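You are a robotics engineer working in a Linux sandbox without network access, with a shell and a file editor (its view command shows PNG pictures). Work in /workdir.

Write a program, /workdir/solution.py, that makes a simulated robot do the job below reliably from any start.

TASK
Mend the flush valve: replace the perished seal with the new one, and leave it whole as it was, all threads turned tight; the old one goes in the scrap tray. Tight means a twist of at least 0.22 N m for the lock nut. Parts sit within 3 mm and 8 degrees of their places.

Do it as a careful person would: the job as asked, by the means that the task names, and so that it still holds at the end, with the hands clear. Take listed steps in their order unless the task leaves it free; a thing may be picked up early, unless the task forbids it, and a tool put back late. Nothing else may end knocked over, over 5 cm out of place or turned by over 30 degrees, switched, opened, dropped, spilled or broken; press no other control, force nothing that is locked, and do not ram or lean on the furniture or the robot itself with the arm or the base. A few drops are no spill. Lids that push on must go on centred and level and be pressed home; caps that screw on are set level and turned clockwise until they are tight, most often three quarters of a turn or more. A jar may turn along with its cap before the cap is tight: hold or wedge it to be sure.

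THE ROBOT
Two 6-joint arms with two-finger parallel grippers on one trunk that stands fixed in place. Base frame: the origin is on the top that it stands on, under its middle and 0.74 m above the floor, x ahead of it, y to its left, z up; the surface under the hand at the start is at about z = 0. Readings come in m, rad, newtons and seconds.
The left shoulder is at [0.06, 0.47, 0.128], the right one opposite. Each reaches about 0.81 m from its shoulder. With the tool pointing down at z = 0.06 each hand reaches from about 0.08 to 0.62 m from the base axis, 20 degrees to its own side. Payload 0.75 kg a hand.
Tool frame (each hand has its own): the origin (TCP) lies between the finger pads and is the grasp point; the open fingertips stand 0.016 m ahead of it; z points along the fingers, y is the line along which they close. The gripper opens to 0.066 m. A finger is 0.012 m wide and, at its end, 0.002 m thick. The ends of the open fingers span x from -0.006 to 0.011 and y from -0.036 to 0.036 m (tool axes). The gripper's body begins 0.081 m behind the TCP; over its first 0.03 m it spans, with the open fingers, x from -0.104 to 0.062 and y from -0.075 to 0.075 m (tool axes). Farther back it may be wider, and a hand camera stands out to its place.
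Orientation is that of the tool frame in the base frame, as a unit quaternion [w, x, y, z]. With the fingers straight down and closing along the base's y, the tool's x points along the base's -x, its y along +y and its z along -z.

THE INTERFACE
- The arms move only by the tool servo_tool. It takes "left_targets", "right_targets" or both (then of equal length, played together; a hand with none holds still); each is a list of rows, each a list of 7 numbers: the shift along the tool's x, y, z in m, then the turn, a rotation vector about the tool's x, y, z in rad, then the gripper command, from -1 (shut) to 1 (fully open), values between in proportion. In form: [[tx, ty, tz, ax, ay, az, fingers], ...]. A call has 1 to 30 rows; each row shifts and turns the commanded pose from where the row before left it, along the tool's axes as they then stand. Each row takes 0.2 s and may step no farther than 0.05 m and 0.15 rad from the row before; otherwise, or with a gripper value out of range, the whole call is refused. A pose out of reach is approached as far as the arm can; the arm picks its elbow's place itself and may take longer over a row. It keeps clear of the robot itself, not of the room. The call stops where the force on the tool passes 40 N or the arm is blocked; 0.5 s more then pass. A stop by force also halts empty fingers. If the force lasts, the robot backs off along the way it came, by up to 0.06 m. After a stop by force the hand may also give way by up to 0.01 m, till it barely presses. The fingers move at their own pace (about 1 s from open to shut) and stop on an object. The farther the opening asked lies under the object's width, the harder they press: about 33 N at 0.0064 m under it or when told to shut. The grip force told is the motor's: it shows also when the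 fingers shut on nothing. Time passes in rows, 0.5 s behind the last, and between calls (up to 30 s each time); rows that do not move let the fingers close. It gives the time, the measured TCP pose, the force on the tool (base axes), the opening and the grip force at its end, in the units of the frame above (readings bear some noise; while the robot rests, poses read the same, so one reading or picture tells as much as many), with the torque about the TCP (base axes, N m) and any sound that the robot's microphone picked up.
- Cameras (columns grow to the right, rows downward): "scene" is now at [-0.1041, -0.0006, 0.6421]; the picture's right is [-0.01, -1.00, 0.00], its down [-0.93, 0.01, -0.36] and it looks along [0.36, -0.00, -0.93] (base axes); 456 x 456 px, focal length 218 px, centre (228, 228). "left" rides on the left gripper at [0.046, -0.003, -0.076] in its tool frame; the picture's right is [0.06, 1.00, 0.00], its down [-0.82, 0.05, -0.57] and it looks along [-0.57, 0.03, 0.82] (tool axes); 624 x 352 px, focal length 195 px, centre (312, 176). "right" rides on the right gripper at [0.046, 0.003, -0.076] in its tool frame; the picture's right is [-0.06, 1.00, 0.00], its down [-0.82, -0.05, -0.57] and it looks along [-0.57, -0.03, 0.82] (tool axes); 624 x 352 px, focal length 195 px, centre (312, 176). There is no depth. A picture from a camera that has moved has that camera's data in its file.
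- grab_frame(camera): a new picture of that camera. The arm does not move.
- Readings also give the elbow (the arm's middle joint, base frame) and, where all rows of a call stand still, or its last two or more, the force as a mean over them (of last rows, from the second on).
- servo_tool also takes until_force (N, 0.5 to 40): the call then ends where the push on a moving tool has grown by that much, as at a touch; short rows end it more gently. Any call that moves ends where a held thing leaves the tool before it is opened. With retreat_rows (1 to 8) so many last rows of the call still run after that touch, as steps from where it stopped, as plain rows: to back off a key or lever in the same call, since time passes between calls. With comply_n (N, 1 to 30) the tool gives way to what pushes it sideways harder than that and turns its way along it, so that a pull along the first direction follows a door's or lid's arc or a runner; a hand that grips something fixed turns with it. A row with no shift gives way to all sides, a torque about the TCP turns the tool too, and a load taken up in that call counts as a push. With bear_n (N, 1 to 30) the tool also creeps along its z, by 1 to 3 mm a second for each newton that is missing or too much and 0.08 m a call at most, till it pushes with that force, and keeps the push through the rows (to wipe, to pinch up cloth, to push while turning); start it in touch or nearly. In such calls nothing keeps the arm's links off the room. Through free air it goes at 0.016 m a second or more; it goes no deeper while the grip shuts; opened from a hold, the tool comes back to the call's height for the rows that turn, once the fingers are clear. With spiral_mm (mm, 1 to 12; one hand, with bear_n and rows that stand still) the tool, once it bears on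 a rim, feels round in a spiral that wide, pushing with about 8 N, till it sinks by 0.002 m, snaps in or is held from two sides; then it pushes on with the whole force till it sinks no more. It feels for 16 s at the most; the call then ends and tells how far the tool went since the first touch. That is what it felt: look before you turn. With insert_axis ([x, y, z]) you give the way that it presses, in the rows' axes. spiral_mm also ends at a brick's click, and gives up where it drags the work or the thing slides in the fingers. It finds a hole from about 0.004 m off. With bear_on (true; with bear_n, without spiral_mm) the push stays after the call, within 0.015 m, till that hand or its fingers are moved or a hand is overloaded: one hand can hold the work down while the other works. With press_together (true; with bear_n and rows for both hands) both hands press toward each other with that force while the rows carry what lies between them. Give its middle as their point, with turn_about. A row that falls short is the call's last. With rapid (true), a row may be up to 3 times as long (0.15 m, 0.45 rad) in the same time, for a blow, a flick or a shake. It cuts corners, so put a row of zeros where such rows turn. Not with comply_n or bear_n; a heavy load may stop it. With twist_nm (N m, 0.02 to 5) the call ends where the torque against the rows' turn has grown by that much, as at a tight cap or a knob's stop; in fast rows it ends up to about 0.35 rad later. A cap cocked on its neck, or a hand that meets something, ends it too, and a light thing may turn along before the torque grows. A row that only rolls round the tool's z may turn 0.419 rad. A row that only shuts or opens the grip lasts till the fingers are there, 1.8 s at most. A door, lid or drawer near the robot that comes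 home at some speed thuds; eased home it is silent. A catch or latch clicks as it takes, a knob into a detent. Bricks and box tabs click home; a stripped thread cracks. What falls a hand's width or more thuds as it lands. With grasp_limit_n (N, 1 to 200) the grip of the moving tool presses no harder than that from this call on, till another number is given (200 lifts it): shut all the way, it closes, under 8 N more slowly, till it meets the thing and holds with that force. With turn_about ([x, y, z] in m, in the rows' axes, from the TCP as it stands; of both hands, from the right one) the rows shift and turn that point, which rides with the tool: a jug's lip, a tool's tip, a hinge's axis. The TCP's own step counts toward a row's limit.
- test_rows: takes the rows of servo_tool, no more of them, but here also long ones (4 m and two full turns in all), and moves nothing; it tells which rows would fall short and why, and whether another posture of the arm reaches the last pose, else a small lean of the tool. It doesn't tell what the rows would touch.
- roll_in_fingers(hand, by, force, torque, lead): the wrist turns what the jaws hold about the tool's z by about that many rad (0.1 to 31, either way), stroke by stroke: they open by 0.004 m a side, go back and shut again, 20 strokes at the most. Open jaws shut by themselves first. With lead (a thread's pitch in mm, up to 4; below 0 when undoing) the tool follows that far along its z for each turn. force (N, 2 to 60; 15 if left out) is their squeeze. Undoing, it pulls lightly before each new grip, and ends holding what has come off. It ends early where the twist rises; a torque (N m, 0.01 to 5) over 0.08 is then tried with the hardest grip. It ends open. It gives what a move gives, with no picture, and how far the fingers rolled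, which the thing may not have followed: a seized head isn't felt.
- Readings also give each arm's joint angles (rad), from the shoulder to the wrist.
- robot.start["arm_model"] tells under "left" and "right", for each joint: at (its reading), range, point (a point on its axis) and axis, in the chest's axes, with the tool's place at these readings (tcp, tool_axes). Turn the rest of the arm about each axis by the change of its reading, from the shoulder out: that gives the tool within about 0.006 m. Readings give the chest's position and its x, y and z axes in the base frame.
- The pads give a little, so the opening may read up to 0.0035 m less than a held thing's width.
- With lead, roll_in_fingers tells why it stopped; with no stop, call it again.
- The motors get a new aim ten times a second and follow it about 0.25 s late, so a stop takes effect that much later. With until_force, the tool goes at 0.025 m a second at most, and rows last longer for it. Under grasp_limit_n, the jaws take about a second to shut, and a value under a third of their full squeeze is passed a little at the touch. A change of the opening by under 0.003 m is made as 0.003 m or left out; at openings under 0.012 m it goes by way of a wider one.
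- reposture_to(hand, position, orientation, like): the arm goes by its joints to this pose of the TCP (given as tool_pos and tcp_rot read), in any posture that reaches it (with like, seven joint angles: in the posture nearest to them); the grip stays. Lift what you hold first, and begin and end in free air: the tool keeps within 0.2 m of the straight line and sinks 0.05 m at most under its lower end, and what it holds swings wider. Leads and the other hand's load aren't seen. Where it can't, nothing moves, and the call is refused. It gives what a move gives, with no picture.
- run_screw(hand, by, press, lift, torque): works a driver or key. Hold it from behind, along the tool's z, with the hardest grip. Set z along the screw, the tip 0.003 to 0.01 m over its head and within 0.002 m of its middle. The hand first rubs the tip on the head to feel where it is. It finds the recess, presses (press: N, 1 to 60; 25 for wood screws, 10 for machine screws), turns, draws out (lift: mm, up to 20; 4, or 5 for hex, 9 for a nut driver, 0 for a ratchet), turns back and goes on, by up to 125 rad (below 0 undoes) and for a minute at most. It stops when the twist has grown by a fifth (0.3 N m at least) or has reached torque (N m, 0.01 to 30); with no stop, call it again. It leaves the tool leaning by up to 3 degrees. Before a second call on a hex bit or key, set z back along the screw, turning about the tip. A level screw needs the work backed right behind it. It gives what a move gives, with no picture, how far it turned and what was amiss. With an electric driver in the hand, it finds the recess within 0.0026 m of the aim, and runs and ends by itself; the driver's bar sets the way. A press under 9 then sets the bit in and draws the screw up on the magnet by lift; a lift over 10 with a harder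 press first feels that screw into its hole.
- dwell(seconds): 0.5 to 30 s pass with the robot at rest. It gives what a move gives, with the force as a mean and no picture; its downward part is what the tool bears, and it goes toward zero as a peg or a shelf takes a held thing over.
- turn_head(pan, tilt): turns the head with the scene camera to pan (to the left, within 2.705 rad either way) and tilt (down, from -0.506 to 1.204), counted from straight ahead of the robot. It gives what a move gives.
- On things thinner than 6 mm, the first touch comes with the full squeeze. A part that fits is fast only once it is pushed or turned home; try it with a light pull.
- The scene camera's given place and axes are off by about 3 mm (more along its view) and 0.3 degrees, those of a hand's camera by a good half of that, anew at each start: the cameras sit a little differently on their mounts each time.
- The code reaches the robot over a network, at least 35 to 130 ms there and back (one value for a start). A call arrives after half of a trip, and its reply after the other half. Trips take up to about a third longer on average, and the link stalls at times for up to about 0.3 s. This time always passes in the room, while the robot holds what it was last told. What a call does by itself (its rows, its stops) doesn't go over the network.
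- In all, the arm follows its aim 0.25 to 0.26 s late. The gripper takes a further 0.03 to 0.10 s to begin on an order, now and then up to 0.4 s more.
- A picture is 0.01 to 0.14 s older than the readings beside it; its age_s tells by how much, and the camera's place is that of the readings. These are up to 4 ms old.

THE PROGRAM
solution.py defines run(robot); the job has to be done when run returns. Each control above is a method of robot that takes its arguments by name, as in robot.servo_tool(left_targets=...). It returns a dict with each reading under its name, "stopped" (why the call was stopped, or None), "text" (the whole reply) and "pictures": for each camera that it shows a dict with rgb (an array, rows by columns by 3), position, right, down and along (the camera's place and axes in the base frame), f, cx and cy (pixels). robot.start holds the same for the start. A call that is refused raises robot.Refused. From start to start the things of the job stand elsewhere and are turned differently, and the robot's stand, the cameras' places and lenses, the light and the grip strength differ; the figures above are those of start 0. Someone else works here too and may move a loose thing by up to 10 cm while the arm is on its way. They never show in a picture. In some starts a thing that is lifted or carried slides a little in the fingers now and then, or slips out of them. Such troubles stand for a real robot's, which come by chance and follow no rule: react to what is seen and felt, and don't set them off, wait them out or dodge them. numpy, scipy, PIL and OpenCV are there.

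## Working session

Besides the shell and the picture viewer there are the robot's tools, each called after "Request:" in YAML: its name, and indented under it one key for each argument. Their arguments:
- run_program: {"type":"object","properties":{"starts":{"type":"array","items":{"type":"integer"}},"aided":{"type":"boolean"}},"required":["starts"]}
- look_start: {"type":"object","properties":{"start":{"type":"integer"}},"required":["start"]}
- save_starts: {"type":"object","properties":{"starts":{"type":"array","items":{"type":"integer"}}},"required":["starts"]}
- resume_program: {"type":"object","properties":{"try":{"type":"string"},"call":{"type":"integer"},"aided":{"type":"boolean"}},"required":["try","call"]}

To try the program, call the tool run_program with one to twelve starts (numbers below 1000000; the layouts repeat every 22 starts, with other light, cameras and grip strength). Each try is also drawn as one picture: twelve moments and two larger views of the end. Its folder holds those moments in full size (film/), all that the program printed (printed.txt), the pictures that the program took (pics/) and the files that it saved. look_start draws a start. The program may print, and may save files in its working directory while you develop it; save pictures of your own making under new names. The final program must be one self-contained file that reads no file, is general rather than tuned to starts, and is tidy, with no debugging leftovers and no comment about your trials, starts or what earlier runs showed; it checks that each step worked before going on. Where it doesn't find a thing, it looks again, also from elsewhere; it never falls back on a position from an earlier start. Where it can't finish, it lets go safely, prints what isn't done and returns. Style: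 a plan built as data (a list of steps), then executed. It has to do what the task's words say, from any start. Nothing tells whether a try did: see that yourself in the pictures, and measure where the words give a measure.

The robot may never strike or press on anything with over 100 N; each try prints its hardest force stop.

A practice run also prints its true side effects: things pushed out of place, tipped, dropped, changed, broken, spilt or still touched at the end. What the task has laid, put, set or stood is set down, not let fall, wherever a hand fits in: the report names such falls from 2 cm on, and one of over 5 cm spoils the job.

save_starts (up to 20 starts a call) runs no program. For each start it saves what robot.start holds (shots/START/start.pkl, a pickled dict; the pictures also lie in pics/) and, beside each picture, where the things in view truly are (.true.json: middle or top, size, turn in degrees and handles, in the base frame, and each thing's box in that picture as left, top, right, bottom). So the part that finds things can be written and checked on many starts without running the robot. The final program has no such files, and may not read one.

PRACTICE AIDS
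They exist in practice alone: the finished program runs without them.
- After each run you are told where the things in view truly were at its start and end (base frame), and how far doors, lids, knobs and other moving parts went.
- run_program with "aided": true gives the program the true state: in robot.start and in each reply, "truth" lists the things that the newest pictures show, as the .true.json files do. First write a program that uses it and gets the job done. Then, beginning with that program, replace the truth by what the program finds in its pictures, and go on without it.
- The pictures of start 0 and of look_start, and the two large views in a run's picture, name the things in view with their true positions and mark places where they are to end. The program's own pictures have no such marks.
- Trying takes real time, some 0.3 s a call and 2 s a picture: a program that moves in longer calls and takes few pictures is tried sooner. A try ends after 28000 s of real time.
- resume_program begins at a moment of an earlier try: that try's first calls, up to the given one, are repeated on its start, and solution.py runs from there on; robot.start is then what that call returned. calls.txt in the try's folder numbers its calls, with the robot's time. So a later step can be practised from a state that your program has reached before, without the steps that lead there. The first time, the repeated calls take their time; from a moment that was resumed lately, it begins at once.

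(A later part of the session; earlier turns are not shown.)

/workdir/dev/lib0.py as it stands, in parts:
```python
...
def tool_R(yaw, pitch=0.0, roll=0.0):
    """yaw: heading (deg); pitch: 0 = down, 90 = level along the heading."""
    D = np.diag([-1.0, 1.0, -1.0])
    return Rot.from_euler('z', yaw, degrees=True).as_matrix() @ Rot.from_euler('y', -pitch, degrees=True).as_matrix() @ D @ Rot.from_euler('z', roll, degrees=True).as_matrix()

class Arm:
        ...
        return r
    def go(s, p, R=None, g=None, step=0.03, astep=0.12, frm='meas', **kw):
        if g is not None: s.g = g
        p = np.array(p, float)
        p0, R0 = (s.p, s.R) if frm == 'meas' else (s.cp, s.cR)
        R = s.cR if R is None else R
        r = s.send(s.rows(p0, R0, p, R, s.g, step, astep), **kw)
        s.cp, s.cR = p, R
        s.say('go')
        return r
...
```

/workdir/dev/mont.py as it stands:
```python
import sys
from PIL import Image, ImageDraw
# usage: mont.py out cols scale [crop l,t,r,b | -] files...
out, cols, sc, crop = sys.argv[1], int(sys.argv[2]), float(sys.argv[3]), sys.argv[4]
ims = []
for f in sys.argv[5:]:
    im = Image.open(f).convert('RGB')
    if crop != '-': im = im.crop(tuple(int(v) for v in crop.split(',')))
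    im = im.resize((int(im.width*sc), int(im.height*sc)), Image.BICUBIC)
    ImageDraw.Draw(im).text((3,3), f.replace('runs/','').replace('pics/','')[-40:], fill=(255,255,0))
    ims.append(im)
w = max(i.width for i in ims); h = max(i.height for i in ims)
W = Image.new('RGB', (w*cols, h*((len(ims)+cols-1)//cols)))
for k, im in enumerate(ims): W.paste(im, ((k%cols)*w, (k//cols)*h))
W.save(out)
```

View /tmp/a.png

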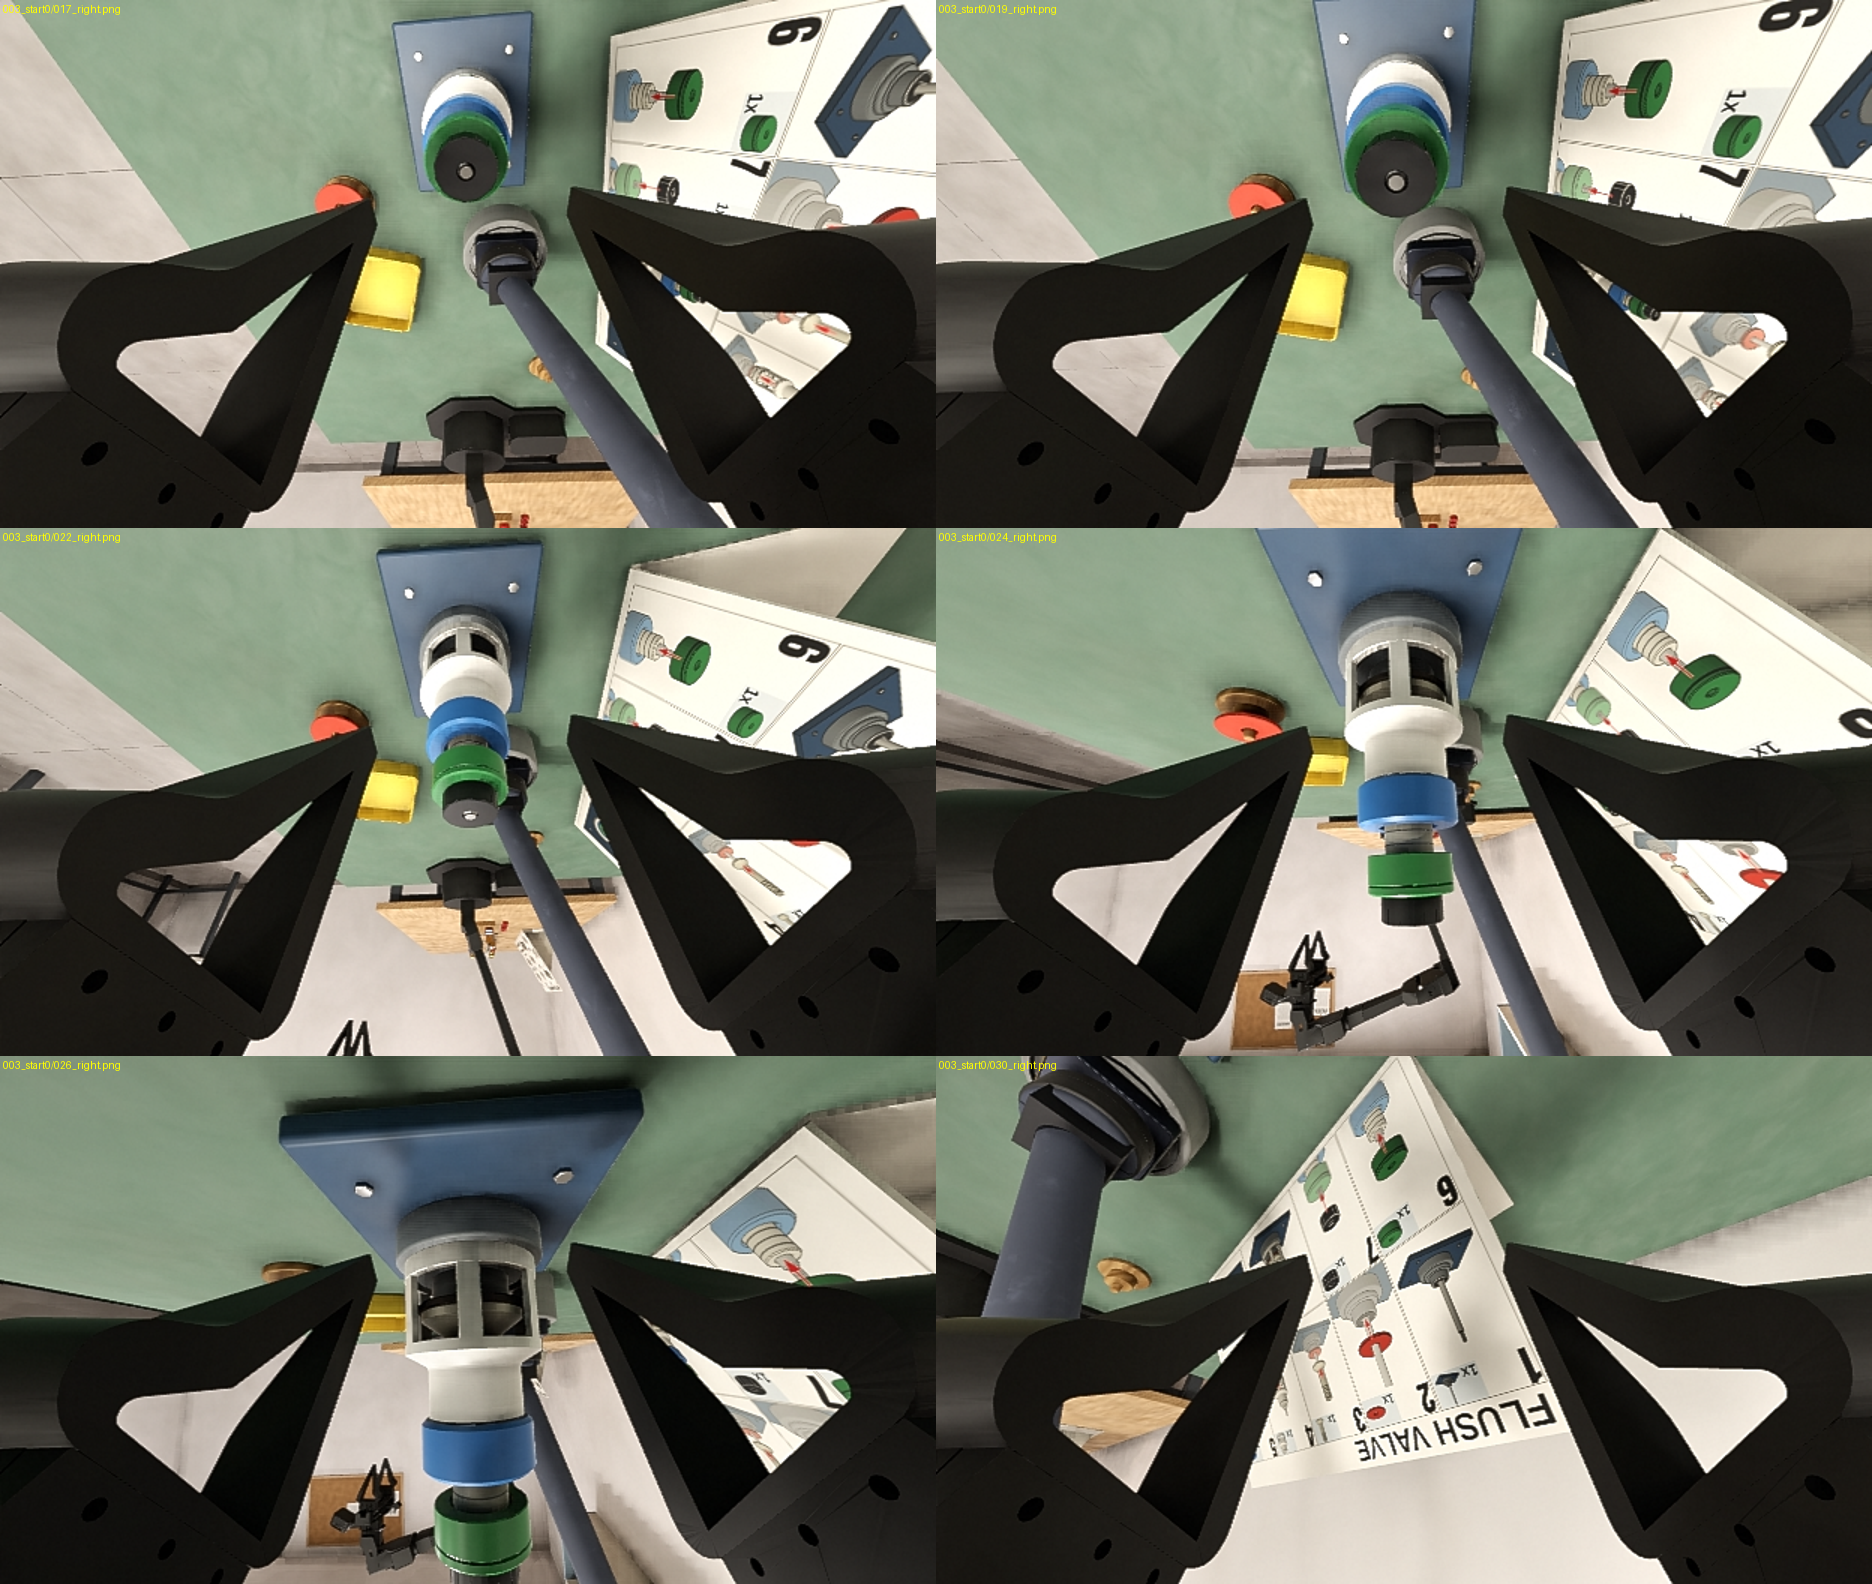

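```bash
cd /workdir; sed -i "s/frm='meas', \*\*kw/frm='cmd', **kw/" dev/lib0.py; cat > dev/e2.py <<'EOF'
seen = {}
def shot(robot, cam='right'):
    r = robot.grab_frame(camera=cam)
    for t in r.get('truth', []):
        k = t['name'] + str('top' in t)
        if k not in seen:
            seen[k] = t; print('TRUTH', t)
    return r
def run(robot):
    a = Arm(robot, 'right')
    a.go([0.2, -0.3, 0.35], tool_R(45))
    V = np.array([0.035, -0.15, 0.0])
    a.go(V + [0, -0.1, 0.25], tool_R(90, 20))
    a.go(V + [0, -0.07, 0.06], tool_R(90, 35)); shot(robot)
    a.go(V + [0, -0.06, 0.04], tool_R(90, 50)); shot(robot)
    a.go(V + [0.04, -0.06, 0.05], tool_R(120, 50)); shot(robot)
    a.go(V + [0, -0.1, 0.25], tool_R(90, 20))
    for p in ([-0.17, -0.2, 0.27],[-0.2, -0.12, 0.27],[-0.22, -0.2, 0.30], [-0.2, -0.25, 0.28]):
        a.go(p, tool_R(160, 30)); shot(robot)
EOF
cat dev/lib0.py dev/e2.py > solution.py; python3 -c "
import json
for s in (1,3,15,21):
  print([t for t in json.load(open(f'shots/{s}/pics/000_scene.true.json'))['things'] if 'leaf' in t['name']])"
```

```text
[]
[]
[]
[]
```

Request:
run_program:
  starts: [1]
  aided: true

```text
start 1: the program ran to its end; ended at 18 s after 17 calls; force stops 0; side effects: none; picture: runs/004_start1/film.png
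truly, at the start (base frame, m): new seal middle [0.102, 0.02, 0.026], turned 104.0 degrees; valve cage middle [0.035, -0.15, 0.074], turned 90.0 degrees; half-flush float middle [0.035, -0.15, 0.126], turned 90.0 degrees; valve head middle [0.035, -0.15, 0.163], turned 90.0 degrees; lock nut middle [0.035, -0.15, 0.18], turned 90.0 degrees; scrap tray top [0.088, 0.157, 0.003], turned -7.0 degrees; filter mat middle [0.23, -0.57, 0.008], turned 93.0 degrees
truly, at the end (base frame, m): new seal middle [0.102, 0.02, 0.026], turned 104.0 degrees; valve cage middle [0.035, -0.15, 0.074], turned 90.0 degrees; half-flush float middle [0.035, -0.15, 0.126], turned 90.0 degrees; valve head middle [0.035, -0.15, 0.163], turned 90.0 degrees; lock nut middle [0.035, -0.15, 0.18], turned 90.0 degrees; scrap tray top [0.088, 0.157, 0.003], turned -7.0 degrees; flush valve leaflet middle [-0.228, -0.162, 0.133], turned 109.0 degrees; flush valve stand middle [0.035, -0.15, 0.094], turned 90.0 degrees
58, 0.004], 'yaw': 90.0, 'tilt': 0, 'foot_top_z': [0.056, 0.061]}
TRUTH {'name': 'scrap tray', 'top': [0.088, 0.157, 0.003], 'size': [0.118, 0.088], 'yaw': -7.0}
TRUTH {'name': 'flush valve stand', 'centre': [0.035, -0.15, 0.094], 'size': [0.15, 0.12, 0.188], 'yaw': 90.0, 'tilt': 0, 'foot_top_z': [0.0, 0.188]}
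TRUTH {'name': 'seal peg', 'centre': [0.102, 0.02, 0.018], 'size': [0.06, 0.06, 0.036], 'yaw': 104.0, 'tilt': 0, 'foot_top_z': [0.0, 0.036]}
TRUTH {'name': 'flush valve leaflet', 'centre': [-0.228, -0.162, 0.133], 'size': [0.42, 0.193, 0.265], 'yaw': 109.0, 'tilt': 0, 'foot_top_z': [0.0, 0.265]}
TRUTH {'name': 'scrap tray', 'centre': [0.088, 0.157, 0.014], 'size': [0.13, 0.1, 0.028], 'yaw': -7.0, 'tilt': 0, 'foot_top_z': [0.0, 0.028]}
TRUTH {'name': 'filter mat', 'centre': [0.23, -0.57, 0.008], 'size': [0.12, 0.12, 0.016], 'yaw': 93.0, 'tilt': 0, 'foot_top_z': [0.0, 0.016]}
go right t=7.8 p [ 0.0386 -0.2147  0.0546] err mm [ 3.6 -4.7 14.6] deg [-8.75 -0.84 -0.12] F [-1.8  1.2  0.2] T [-0.01 -0.03 -0.07] w 0.0661 q [ 1.761 -0.459  0.     2.847 -1.269  0.143  1.4  ] stop None
go right t=9.0 p [ 0.0406 -0.2146  0.0536] err mm [-34.4  -4.6   3.6] deg [ -8.4   -2.89 -28.26] F [-1.5 -0.1  0.8] T [-0.03  0.02 -0.02] w 0.0661 q [ 1.703 -0.459  0.     2.85  -1.131  0.082  1.201] stop None
go right t=11.5 p [-0.0128 -0.2029  0.2473] err mm [-47.8  47.1  -2.7] deg [ -9.01  -3.6  -28.18] F [ 2.7 -4.7 -4.3] T [ 0.08 -0.02  0.08] w 0.0661 q [ 2.    -0.319  0.     1.857 -0.227  1.55   0.904] stop None
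go right t=14.3 p [-0.1729 -0.0618  0.2389] err mm [ -2.9 138.2 -31.1] deg [ -9.49  -4.06 -28.47] F [ 3.  -7.9 -3.8] T [ 0.04 -0.02 -0.07] w 0.0661 q [ 2.011  0.148  0.     1.395  0.194  1.264 -0.284] stop None
TRUTH {'name': 'spare peg', 'centre': [-0.08, 0.27, 0.018], 'size': [0.06, 0.06, 0.036], 'yaw': 90.0, 'tilt': 0, 'foot_top_z': [0.0, 0.036]}
go right t=15.3 p [-0.1725 -0.0571  0.2388] err mm [ 27.5  62.9 -31.2] deg [ -9.47  -3.93 -28.51] F [ 3.  -9.4 -4.5] T [ 0.08  0.   -0.09] w 0.0661 q [ 2.005  0.162  0.     1.377  0.197  1.267 -0.291] stop None
go right t=16.6 p [-0.2289 -0.1082  0.2685] err mm [ -8.9  91.8 -31.5] deg [ -9.94  -4.84 -28.28] F [-0.4 -0.3 -4.8] T [0.11 0.07 0.07] w 0.0661 q [ 2.192  0.127  0.     1.321  0.126  1.347 -0.089] stop None
go right t=17.8 p [-0.2344 -0.1644  0.2661] err mm [-34.4  85.6 -13.9] deg [ -9.05  -4.17 -28.11] F [-4.9  7.2  3.2] T [-0.06 -0.06  0.09] w 0.0661 q [ 2.3   -0.026  0.     1.524  0.084  1.269  0.012] stop None
```

```bash
cd /workdir; head -14 runs/004_start1/printed.txt; P=runs/004_start1/pics; ls $P; python3 dev/mont.py /tmp/a.png 2 1.5 - $(ls $P/*_right.png | tail -n +2 | sed -n '1p;2p;4,7p')
```

```text
go right t=2.0 p [ 0.2011 -0.2998  0.3501] err mm [1.1 0.2 0.1] deg [-0.08 -0.41 -0.84] F [3.1 2.9 5.2] T [-0.1   0.02 -0.16] w 0.0661 q [ 0.885 -0.374  0.     1.531 -0.007  1.983  0.11 ] stop None
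go right t=4.2 p [ 0.033  -0.2508  0.2504] err mm [-2.  -0.8  0.4] deg [-0.3  -0.83  0.02] F [-0.6  4.1  3.8] T [-0.09 -0.02  0.11] w 0.0661 q [ 1.761 -0.682  0.     2.119 -0.077  1.37   0.19 ] stop None
go right t=6.2 p [ 0.0382 -0.2192  0.0625] err mm [3.2 0.8 2.5] deg [-0.18 -0.87 -0.19] F [0.3 0.6 3.5] T [-0.03 -0.02  0.05] w 0.0661 q [ 1.749 -0.496  0.     2.77  -0.412  0.291  0.534] stop None
TRUTH {'name': 'new seal', 'centre': [0.102, 0.02, 0.026], 'size': [0.058, 0.058, 0.004], 'yaw': 104.0, 'tilt': 0, 'foot_top_z': [0.024, 0.029]}
TRUTH {'name': 'lift tube', 'centre': [0.035, -0.15, 0.111], 'size': [0.054, 0.054, 0.1], 'yaw': 90.0, 'tilt': 0, 'foot_top_z': [0.061, 0.161]}
TRUTH {'name': 'valve cage', 'centre': [0.035, -0.15, 0.074], 'size': [0.071, 0.071, 0.08], 'yaw': 90.0, 'tilt': 0, 'foot_top_z': [0.034, 0.114]}
TRUTH {'name': 'half-flush float', 'centre': [0.035, -0.15, 0.126], 'size': [0.056, 0.056, 0.024], 'yaw': 90.0, 'tilt': 0, 'foot_top_z': [0.114, 0.138]}
TRUTH {'name': 'valve head', 'centre': [0.035, -0.15, 0.163], 'size': [0.046, 0.046, 0.02], 'yaw': 90.0, 'tilt': 0, 'foot_top_z': [0.153, 0.173]}
TRUTH {'name': 'lock nut', 'centre': [0.035, -0.15, 0.18], 'size': [0.032, 0.032, 0.014], 'yaw': 90.0, 'tilt': 0, 'foot_top_z': [0.173, 0.187]}
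TRUTH {'name': 'perished seal', 'centre': [0.035, -0.15, 0.058], 'size': [0.058, 0.058, 0.004], 'yaw': 90.0, 'tilt': 0, 'foot_top_z': [0.056, 0.061]}
TRUTH {'name': 'scrap tray', 'top': [0.088, 0.157, 0.003], 'size': [0.118, 0.088], 'yaw': -7.0}
TRUTH {'name': 'flush valve stand', 'centre': [0.035, -0.15, 0.094], 'size': [0.15, 0.12, 0.188], 'yaw': 90.0, 'tilt': 0, 'foot_top_z': [0.0, 0.188]}
TRUTH {'name': 'seal peg', 'centre': [0.102, 0.02, 0.018], 'size': [0.06, 0.06, 0.036], 'yaw': 104.0, 'tilt': 0, 'foot_top_z': [0.0, 0.036]}
TRUTH {'name': 'flush valve leaflet', 'centre': [-0.228, -0.162, 0.133], 'size': [0.42, 0.193, 0.265], 'yaw': 109.0, 'tilt': 0, 'foot_top_z': [0.0, 0.265]}
000_left.json
000_left.png
000_right.json
000_right.png
000_scene.json
000_scene.png
005_right.json
005_right.png
007_right.json
007_right.png
009_right.json
009_right.png
013_right.json
013_right.png
015_right.json
015_right.png
018_right.json
018_right.png
020_right.json
020_right.png
```

View /tmp/a.png

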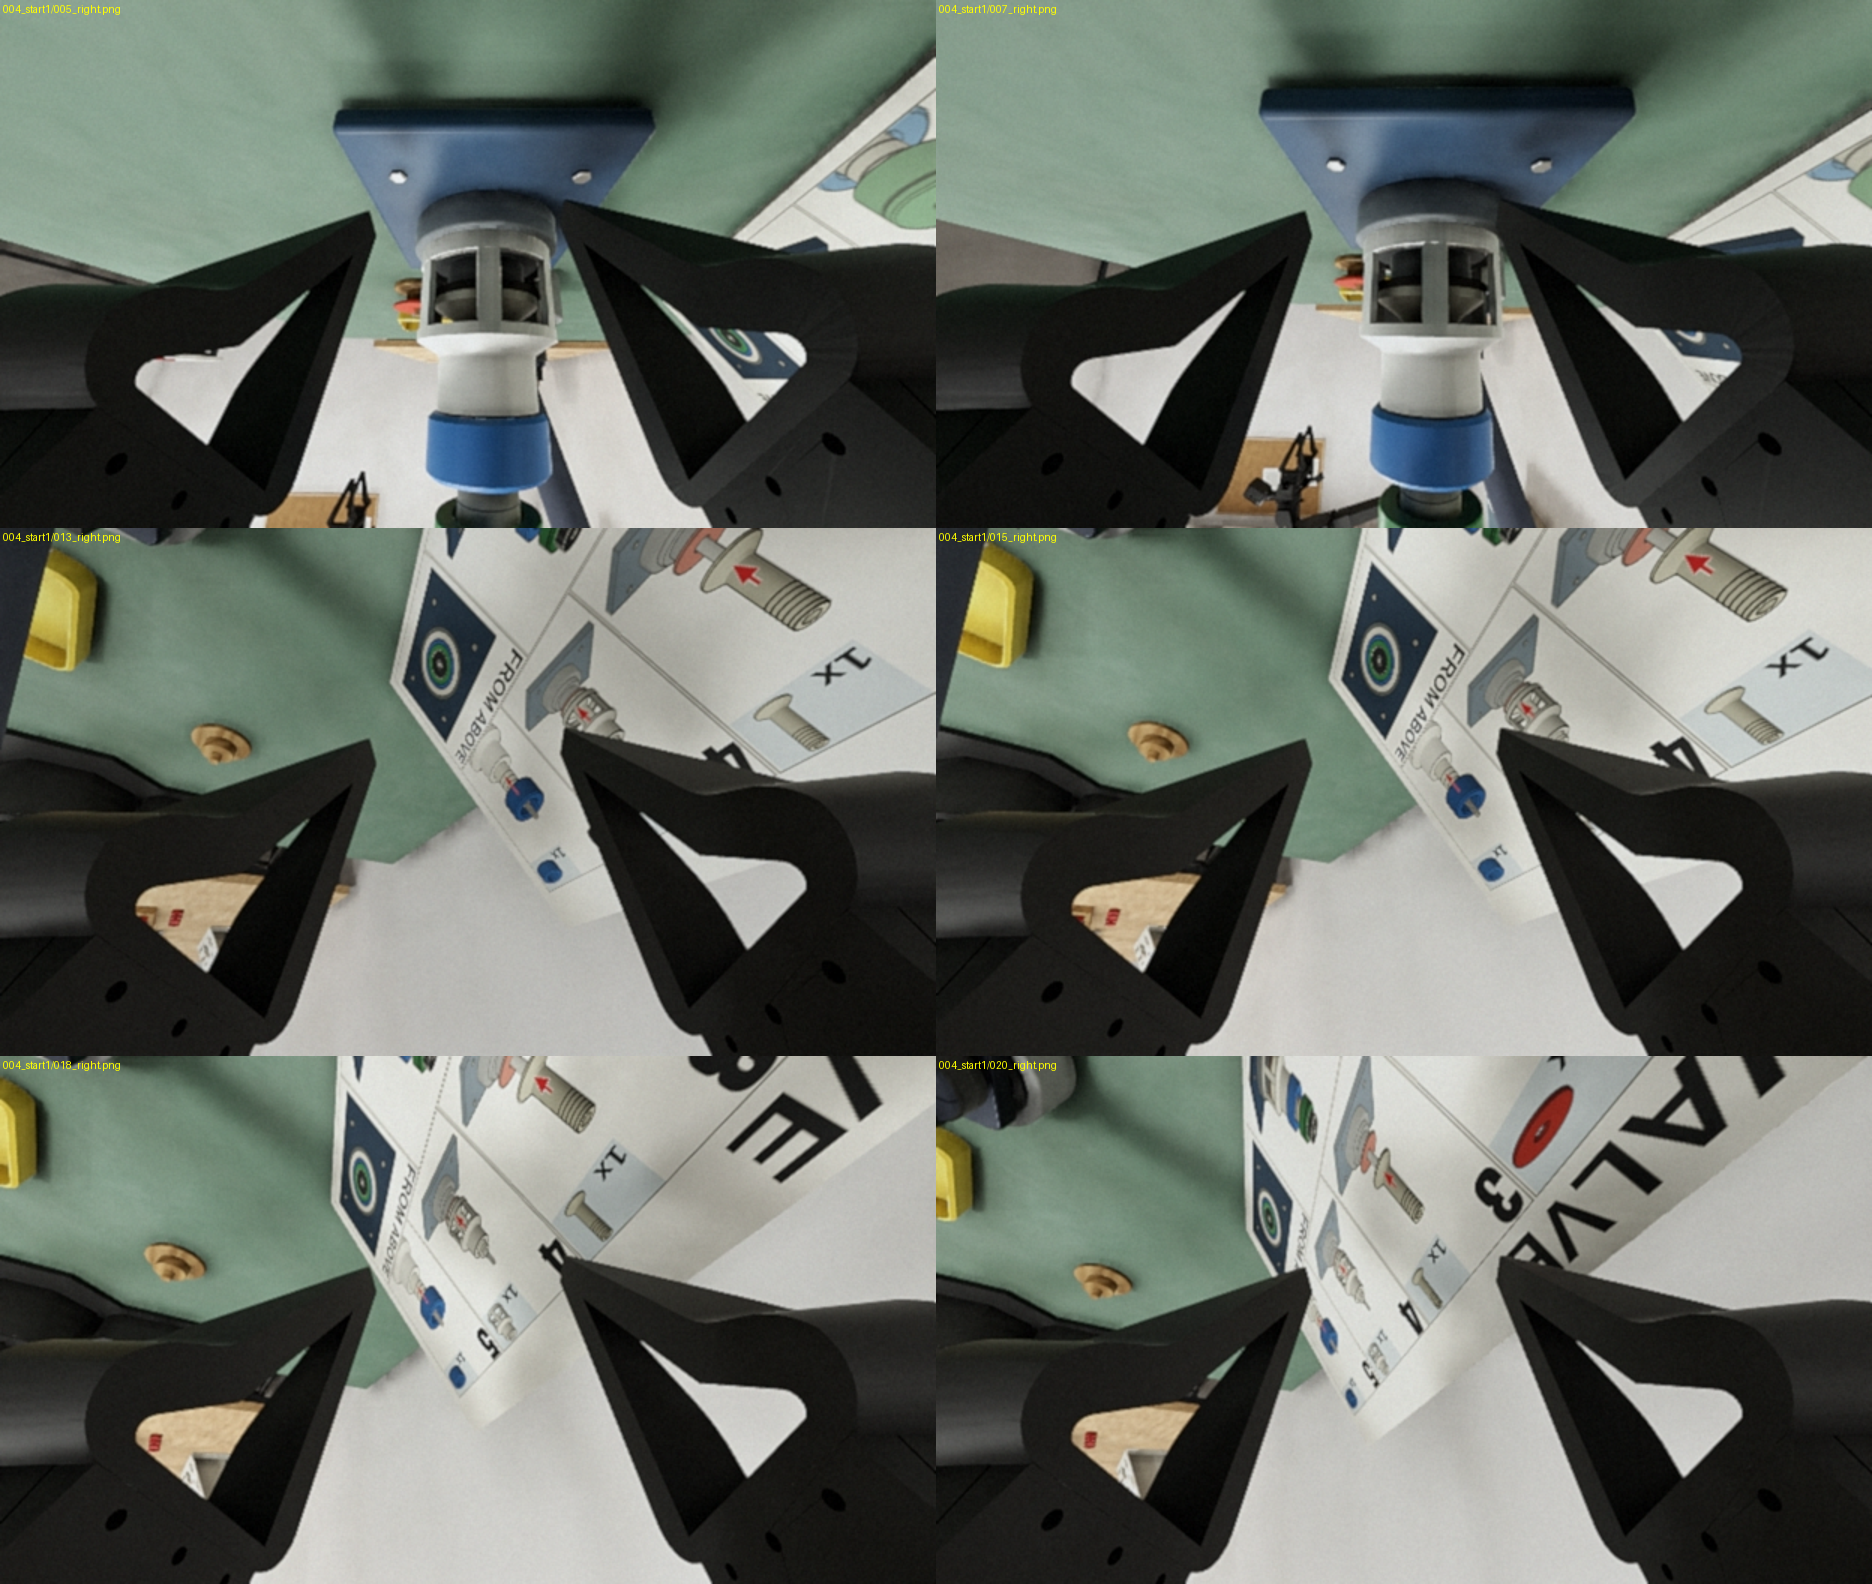

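```bash
cd /workdir; P=runs/003_start0/pics; python3 -c "
from PIL import Image
a=Image.open('$P/026_right.png').crop((180,10,440,352)).resize((260*4,342*4),Image.BICUBIC)
b=Image.open('$P/024_right.png').crop((215,0,395,280)).resize((180*5,280*5),Image.BICUBIC)
W=Image.new('RGB',(a.width+b.width,1400)); W.paste(a,(0,0)); W.paste(b,(a.width,0)); W.save('/tmp/a.png')"
```

```text
(no output)
```

View /tmp/a.png

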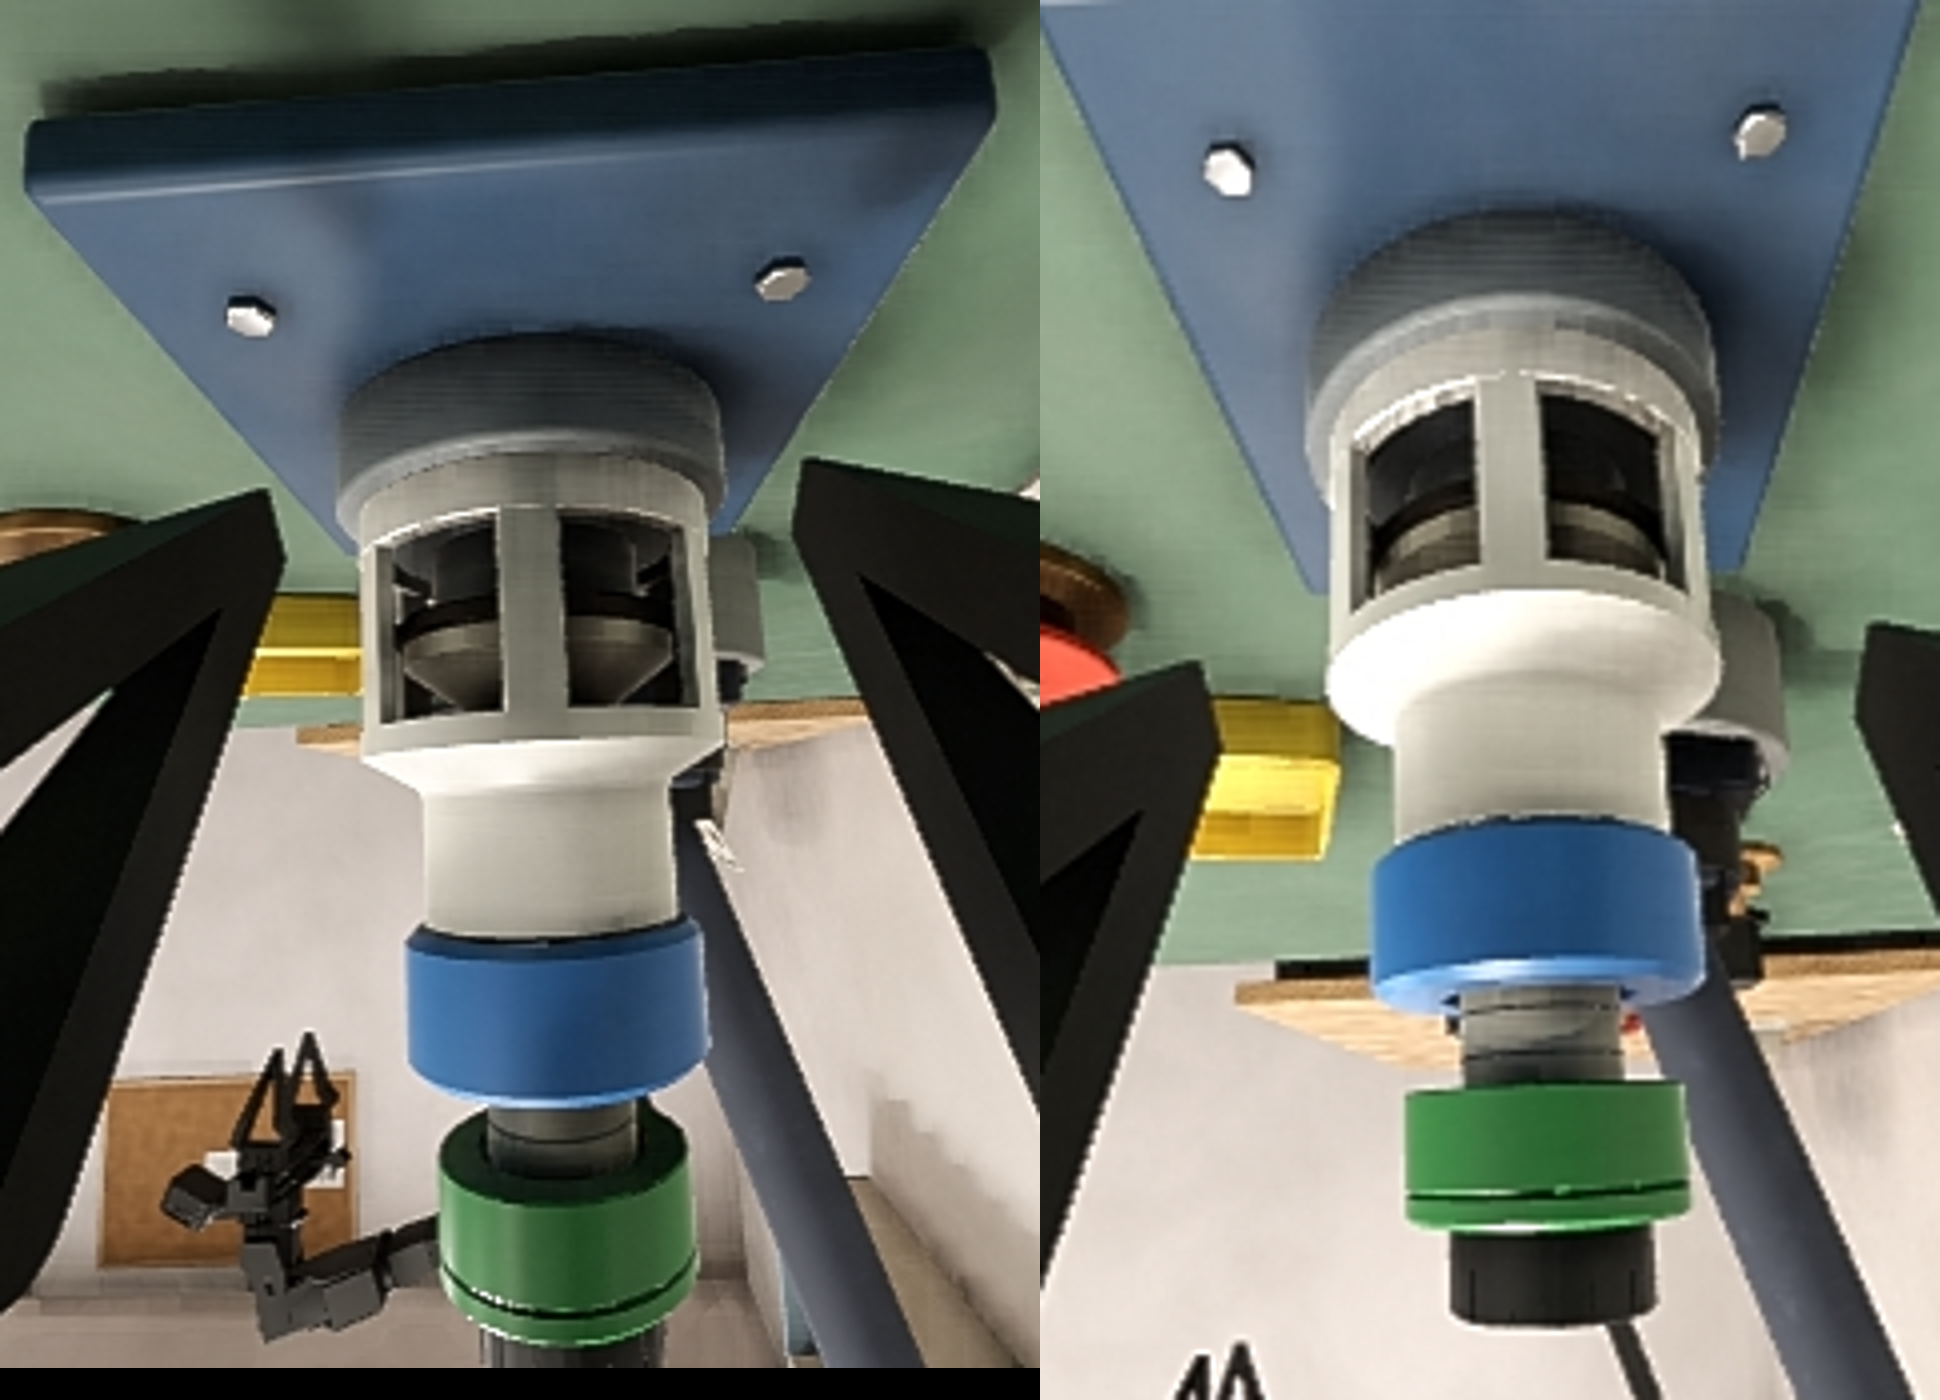

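```bash
cd /workdir; cat > dev/e3.py <<'EOF'
LOG = []
def shot(robot, a, tag='', cam='right'):
    r = robot.grab_frame(camera=cam)
    LOG.append(dict(tag=tag, pic=r['pictures'][cam], p=a.p, R=a.R, q=a.q, w=a.w, F=a.F, T=a.T, cp=a.cp, cR=a.cR, truth=r.get('truth')))
    return r
def run(robot):
    a = Arm(robot, 'right')
    T = {t['name']: t for t in robot.start['truth']}
    V = np.array(T['lock nut']['centre']) * [1, 1, 0]
    S = np.array([0.06, -0.47, 0])
    hd = np.degrees(np.arctan2(*(V - S)[[1, 0]]))
    u = (V - S) / np.linalg.norm(V - S); n = np.array([-u[1], u[0], 0]); Z = np.array([0, 0, 1.0])
    a.go([0.2, -0.3, 0.33], tool_R(45))
    for (du, dn, z, yaw, pitch) in [(0,0,.29,0,0),(0,0,.25,0,0),(0,0,.22,0,0),(0,0,.25,0,0),(0,0,.29,0,0),(0.02,0,.25,0,0),(-0.03,0,.25,0,0),(0,0.02,.25,0,0),(0,-0.02,.25,0,0),
            (0,0,.23,-30,0),(0,0,.23,-60,0),(0,0,.23,30,0),(0,0,.23,0,0),(0,0,.23,0,-15),(0,0,.23,0,-30),(0,0,.23,0,20),(-0.02,0,.23,0,40),(-0.04,0,.22,0,55),(-0.08,0,.22,0,20),(-0.08,0,.15,0,0),(-0.08,0,.10,0,0),(-0.08,0,.07,0,10),(-0.08,0,.10,0,30),(-0.08,0,.25,0,0)]:
        a.go(V + du*u + dn*n + z*Z, tool_R(hd + yaw, pitch))
        shot(robot, a, (du, dn, z, yaw, pitch))
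    for g in (0.5, 0, -0.5, -1):
        a.go(a.cp, g=g); shot(robot, a, ('g', g))
    pickle.dump(dict(log=LOG, start=robot.start, V=V), open('log.pkl', 'wb'))
EOF
sed -i "s/        s.say('go')/        if getattr(s, 'verbose', True): s.say('go')/" dev/lib0.py
(cat dev/lib0.py; echo "Arm.verbose=False"; cat dev/e3.py) > solution.py
```

```text
(no output)
```

Request:
run_program:
  starts: [0,10,12]
  aided: true

```text
start 0: the program ran to its end; ended at 41 s after 57 calls; force stops 0; side effects: none; picture: runs/005_start0/film.png
truly, at the start (base frame, m): new seal middle [0.182, -0.066, 0.026], turned 61.0 degrees; valve cage middle [0.035, -0.15, 0.074], turned 90.0 degrees; half-flush float middle [0.035, -0.15, 0.126], turned 90.0 degrees; valve head middle [0.035, -0.15, 0.163], turned 90.0 degrees; lock nut middle [0.035, -0.15, 0.18], turned 90.0 degrees; scrap tray top [0.173, 0.067, 0.003], turned 74.0 degrees; seal peg middle [0.182, -0.066, 0.018], turned 61.0 degrees; flush valve stand middle [0.035, -0.15, 0.094], turned 90.0 degrees; filter mat middle [0.23, -0.57, 0.008], turned 93.0 degrees
truly, at the end (base frame, m): new seal middle [0.182, -0.066, 0.026], turned 61.0 degrees; valve cage middle [0.035, -0.15, 0.074], turned 90.0 degrees; half-flush float middle [0.035, -0.15, 0.126], turned 90.0 degrees; valve head middle [0.035, -0.15, 0.163], turned 90.0 degrees; lock nut middle [0.035, -0.15, 0.18], turned 90.0 degrees; scrap tray top [0.173, 0.067, 0.003], turned 74.0 degrees; flush valve stand middle [0.035, -0.15, 0.094], turned 90.0 degrees; seal peg middle [0.182, -0.066, 0.018], turned 61.0 degrees; flush valve leaflet middle [-0.223, -0.011, 0.133], turned 99.0 degrees; scrap tray middle [0.173, 0.067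, 0.014], turned 74.0 degrees

start 10: the program ran to its end; ended at 39 s after 57 calls; force stops 0; side effects: none; picture: runs/005_start10/film.png
truly, at the start (base frame, m): new seal middle [0.259, 0.019, 0.026], turned 77.0 degrees; valve cage middle [0.135, -0.15, 0.074], turned 90.0 degrees; half-flush float middle [0.135, -0.15, 0.126], turned 90.0 degrees; valve head middle [0.135, -0.15, 0.163], turned 90.0 degrees; lock nut middle [0.135, -0.15, 0.18], turned 90.0 degrees; scrap tray top [0.049, 0.148, 0.003], turned 87.0 degrees; filter mat middle [0.33, -0.57, 0.008], turned 93.0 degrees; flush valve stand middle [0.135, -0.15, 0.094], turned 90.0 degrees
truly, at the end (base frame, m): new seal middle [0.259, 0.019, 0.026], turned 77.0 degrees; valve cage middle [0.135, -0.15, 0.074], turned 90.0 degrees; half-flush float middle [0.135, -0.15, 0.126], turned 90.0 degrees; valve head middle [0.135, -0.15, 0.163], turned 90.0 degrees; lock nut middle [0.135, -0.15, 0.18], turned 90.0 degrees; scrap tray top [0.049, 0.148, 0.003], turned 87.0 degrees; flush valve stand middle [0.135, -0.15, 0.094], turned 90.0 degrees; seal peg middle [0.259, 0.019, 0.018], turned 77.0 degrees; flush valve leaflet middle [-0.208, -0.08, 0.133], turned 77.0 degrees

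start 12: the program ran to its end; ended at 40 s after 57 calls; force stops 0; side effects: none; picture: runs/005_start12/film.png
truly, at the start (base frame, m): new seal middle [0.205, 0.111, 0.026], turned 126.0 degrees; valve cage middle [0.135, -0.1, 0.074], turned 90.0 degrees; half-flush float middle [0.135, -0.1, 0.126], turned 90.0 degrees; valve head middle [0.135, -0.1, 0.163], turned 90.0 degrees; lock nut middle [0.135, -0.1, 0.18], turned 90.0 degrees; scrap tray top [0.188, 0.266, 0.003], turned 100.0 degrees; seal peg middle [0.205, 0.111, 0.018], turned 126.0 degrees; flush valve stand middle [0.135, -0.1, 0.094], turned 90.0 degrees; scrap tray middle [0.188, 0.266, 0.014], turned 100.0 degrees; spare peg middle [0.02, 0.32, 0.018], turned 90.0 degrees
truly, at the end (base frame, m): new seal middle [0.205, 0.111, 0.026], turned 126.0 degrees; valve cage middle [0.135, -0.1, 0.074], turned 90.0 degrees; half-flush float middle [0.135, -0.1, 0.126], turned 90.0 degrees; valve head middle [0.135, -0.1, 0.163], turned 90.0 degrees; lock nut middle [0.135, -0.1, 0.18], turned 90.0 degrees; scrap tray top [0.188, 0.266, 0.003], turned 100.0 degrees; flush valve stand middle [0.135, -0.1, 0.094], turned 90.0 degrees; seal peg middle [0.205, 0.111, 0.018], turned 126.0 degrees; scrap tray middle [0.188, 0.266, 0.014], turned 100.0 degrees; flush valve leaflet middle [-0.204, -0.091, 0.133], turned 80.0 degrees; spare peg middle [0.02, 0.32, 0.018], turned 90.0 degrees
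```

```bash
cd /workdir; cat > dev/ef.py <<'EOF'
import numpy as np, cv2, pickle
from scipy.spatial.transform import Rotation as Rot
from scipy.ndimage import map_coordinates, gaussian_filter1d
from scipy.optimize import least_squares
np.set_printoptions(precision=4, suppress=True, linewidth=200)
def campose(pic):
    R = np.array([pic['right'], pic['down'], pic['along']], float).T
    u, s, vt = np.linalg.svd(R)
    return u @ vt, np.array(pic['position'], float)
def proj(pic, R, p, P):
    c = (np.atleast_2d(P) - p) @ R
    return c[:, :2] / c[:, 2:] * pic['f'] + [pic['cx'] - .5, pic['cy'] - .5]
def circle(r, z, n=72):
    a = np.arange(n) * 2 * np.pi / n
    return np.c_[r * np.cos(a), r * np.sin(a), np.full(n, z)], np.c_[-np.sin(a), np.cos(a), np.zeros(n)]
def sides(r, z0, z1, eye, n=6):
    d = np.hypot(*eye[:2])
    if d <= r * 1.05: return np.zeros((0, 3)), np.zeros((0, 3))
    b = np.arctan2(eye[1], eye[0]); h = np.arccos(r / d)
    z = np.linspace(z0, z1, n + 2)[1:-1]
    P = np.array([[r * np.cos(b + s * h), r * np.sin(b + s * h), k] for s in (-1, 1) for k in z])
    return P, np.tile([0, 0, 1.], (len(P), 1))
def line(a, b, n=20):
    a, b = np.array(a, float), np.array(b, float)
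    t = np.linspace(0, 1, n + 2)[1:-1, None]
    return a + t * (b - a), np.tile((b - a) / np.linalg.norm(b - a), (n, 1))
def hidden(P, eye, solids, eps=0.0004):
    d = eye - P
    out = np.zeros(len(P), bool)
    for r, z0, z1 in solids:
        dz = np.where(abs(d[:, 2]) < 1e-9, 1e-9, d[:, 2])
        ta, tb = (z0 + eps - P[:, 2]) / dz, (z1 - eps - P[:, 2]) / dz
        lo, hi = np.maximum(np.minimum(ta, tb), 0), np.minimum(np.maximum(ta, tb), 1)
        t = np.clip(-(P[:, :2] * d[:, :2]).sum(1) / np.maximum((d[:, :2] ** 2).sum(1), 1e-12), lo, hi)
        out |= (lo < hi) & (np.linalg.norm(P[:, :2] + t[:, None] * d[:, :2], axis=1) < r - eps)
    return out
def draw(pic, uvs, sc=3, crop=None, col=(255, 0, 0)):
    im = cv2.resize(pic['rgb'], None, fx=sc, fy=sc, interpolation=cv2.INTER_CUBIC)
    if not isinstance(uvs, list): uvs = [(uvs, col)]
    for uv, c in uvs:
        for u, v in uv:
            if abs(u) < 2000 and abs(v) < 2000: cv2.circle(im, (int(round((u + .5) * sc - .5)), int(round((v + .5) * sc - .5))), 1, c, -1)
    if crop: im = im[crop[1] * sc:crop[3] * sc, crop[0] * sc:crop[2] * sc]
    return im
def tile(ims, cols, path):
    h, w = max(i.shape[0] for i in ims), max(i.shape[1] for i in ims)
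    W = np.zeros((h * ((len(ims) + cols - 1) // cols), w * cols, 3), np.uint8)
    for k, i in enumerate(ims): W[(k // cols) * h:(k // cols) * h + i.shape[0], (k % cols) * w:(k % cols) * w + i.shape[1]] = i
    cv2.imwrite(path, W[..., ::-1])
EOF
cat > /tmp/t.py <<'EOF'
import sys; sys.path.insert(0,'dev')
from ef import *
ims=[]
for s in (0,10,12):
    D=pickle.load(open(f'runs/005_start{s}/log.pkl','rb')); V=D['V']
    for k in (1,10,14,17,20,27):
        e=D['log'][k]; pic=e['pic']; R,p=campose(pic)
        P=np.vstack([circle(.016,.187,24)[0],circle(.023,.173,24)[0]]+[line(a,b,10)[0] for a,b in [((.06,.075,.01),(-.06,.075,.01)),((.06,-.075,.01),(-.06,-.075,.01)),((.06,.075,.01),(.06,-.075,.01)),((-.06,.075,.01),(-.06,-.075,.01))]])
        ims.append(draw(pic,proj(pic,R,p,P+V),1,(160,0,470,352)))
tile(ims,6,'/tmp/a.png')
EOF
python3 /tmp/t.py
```

```text
(no output)
```

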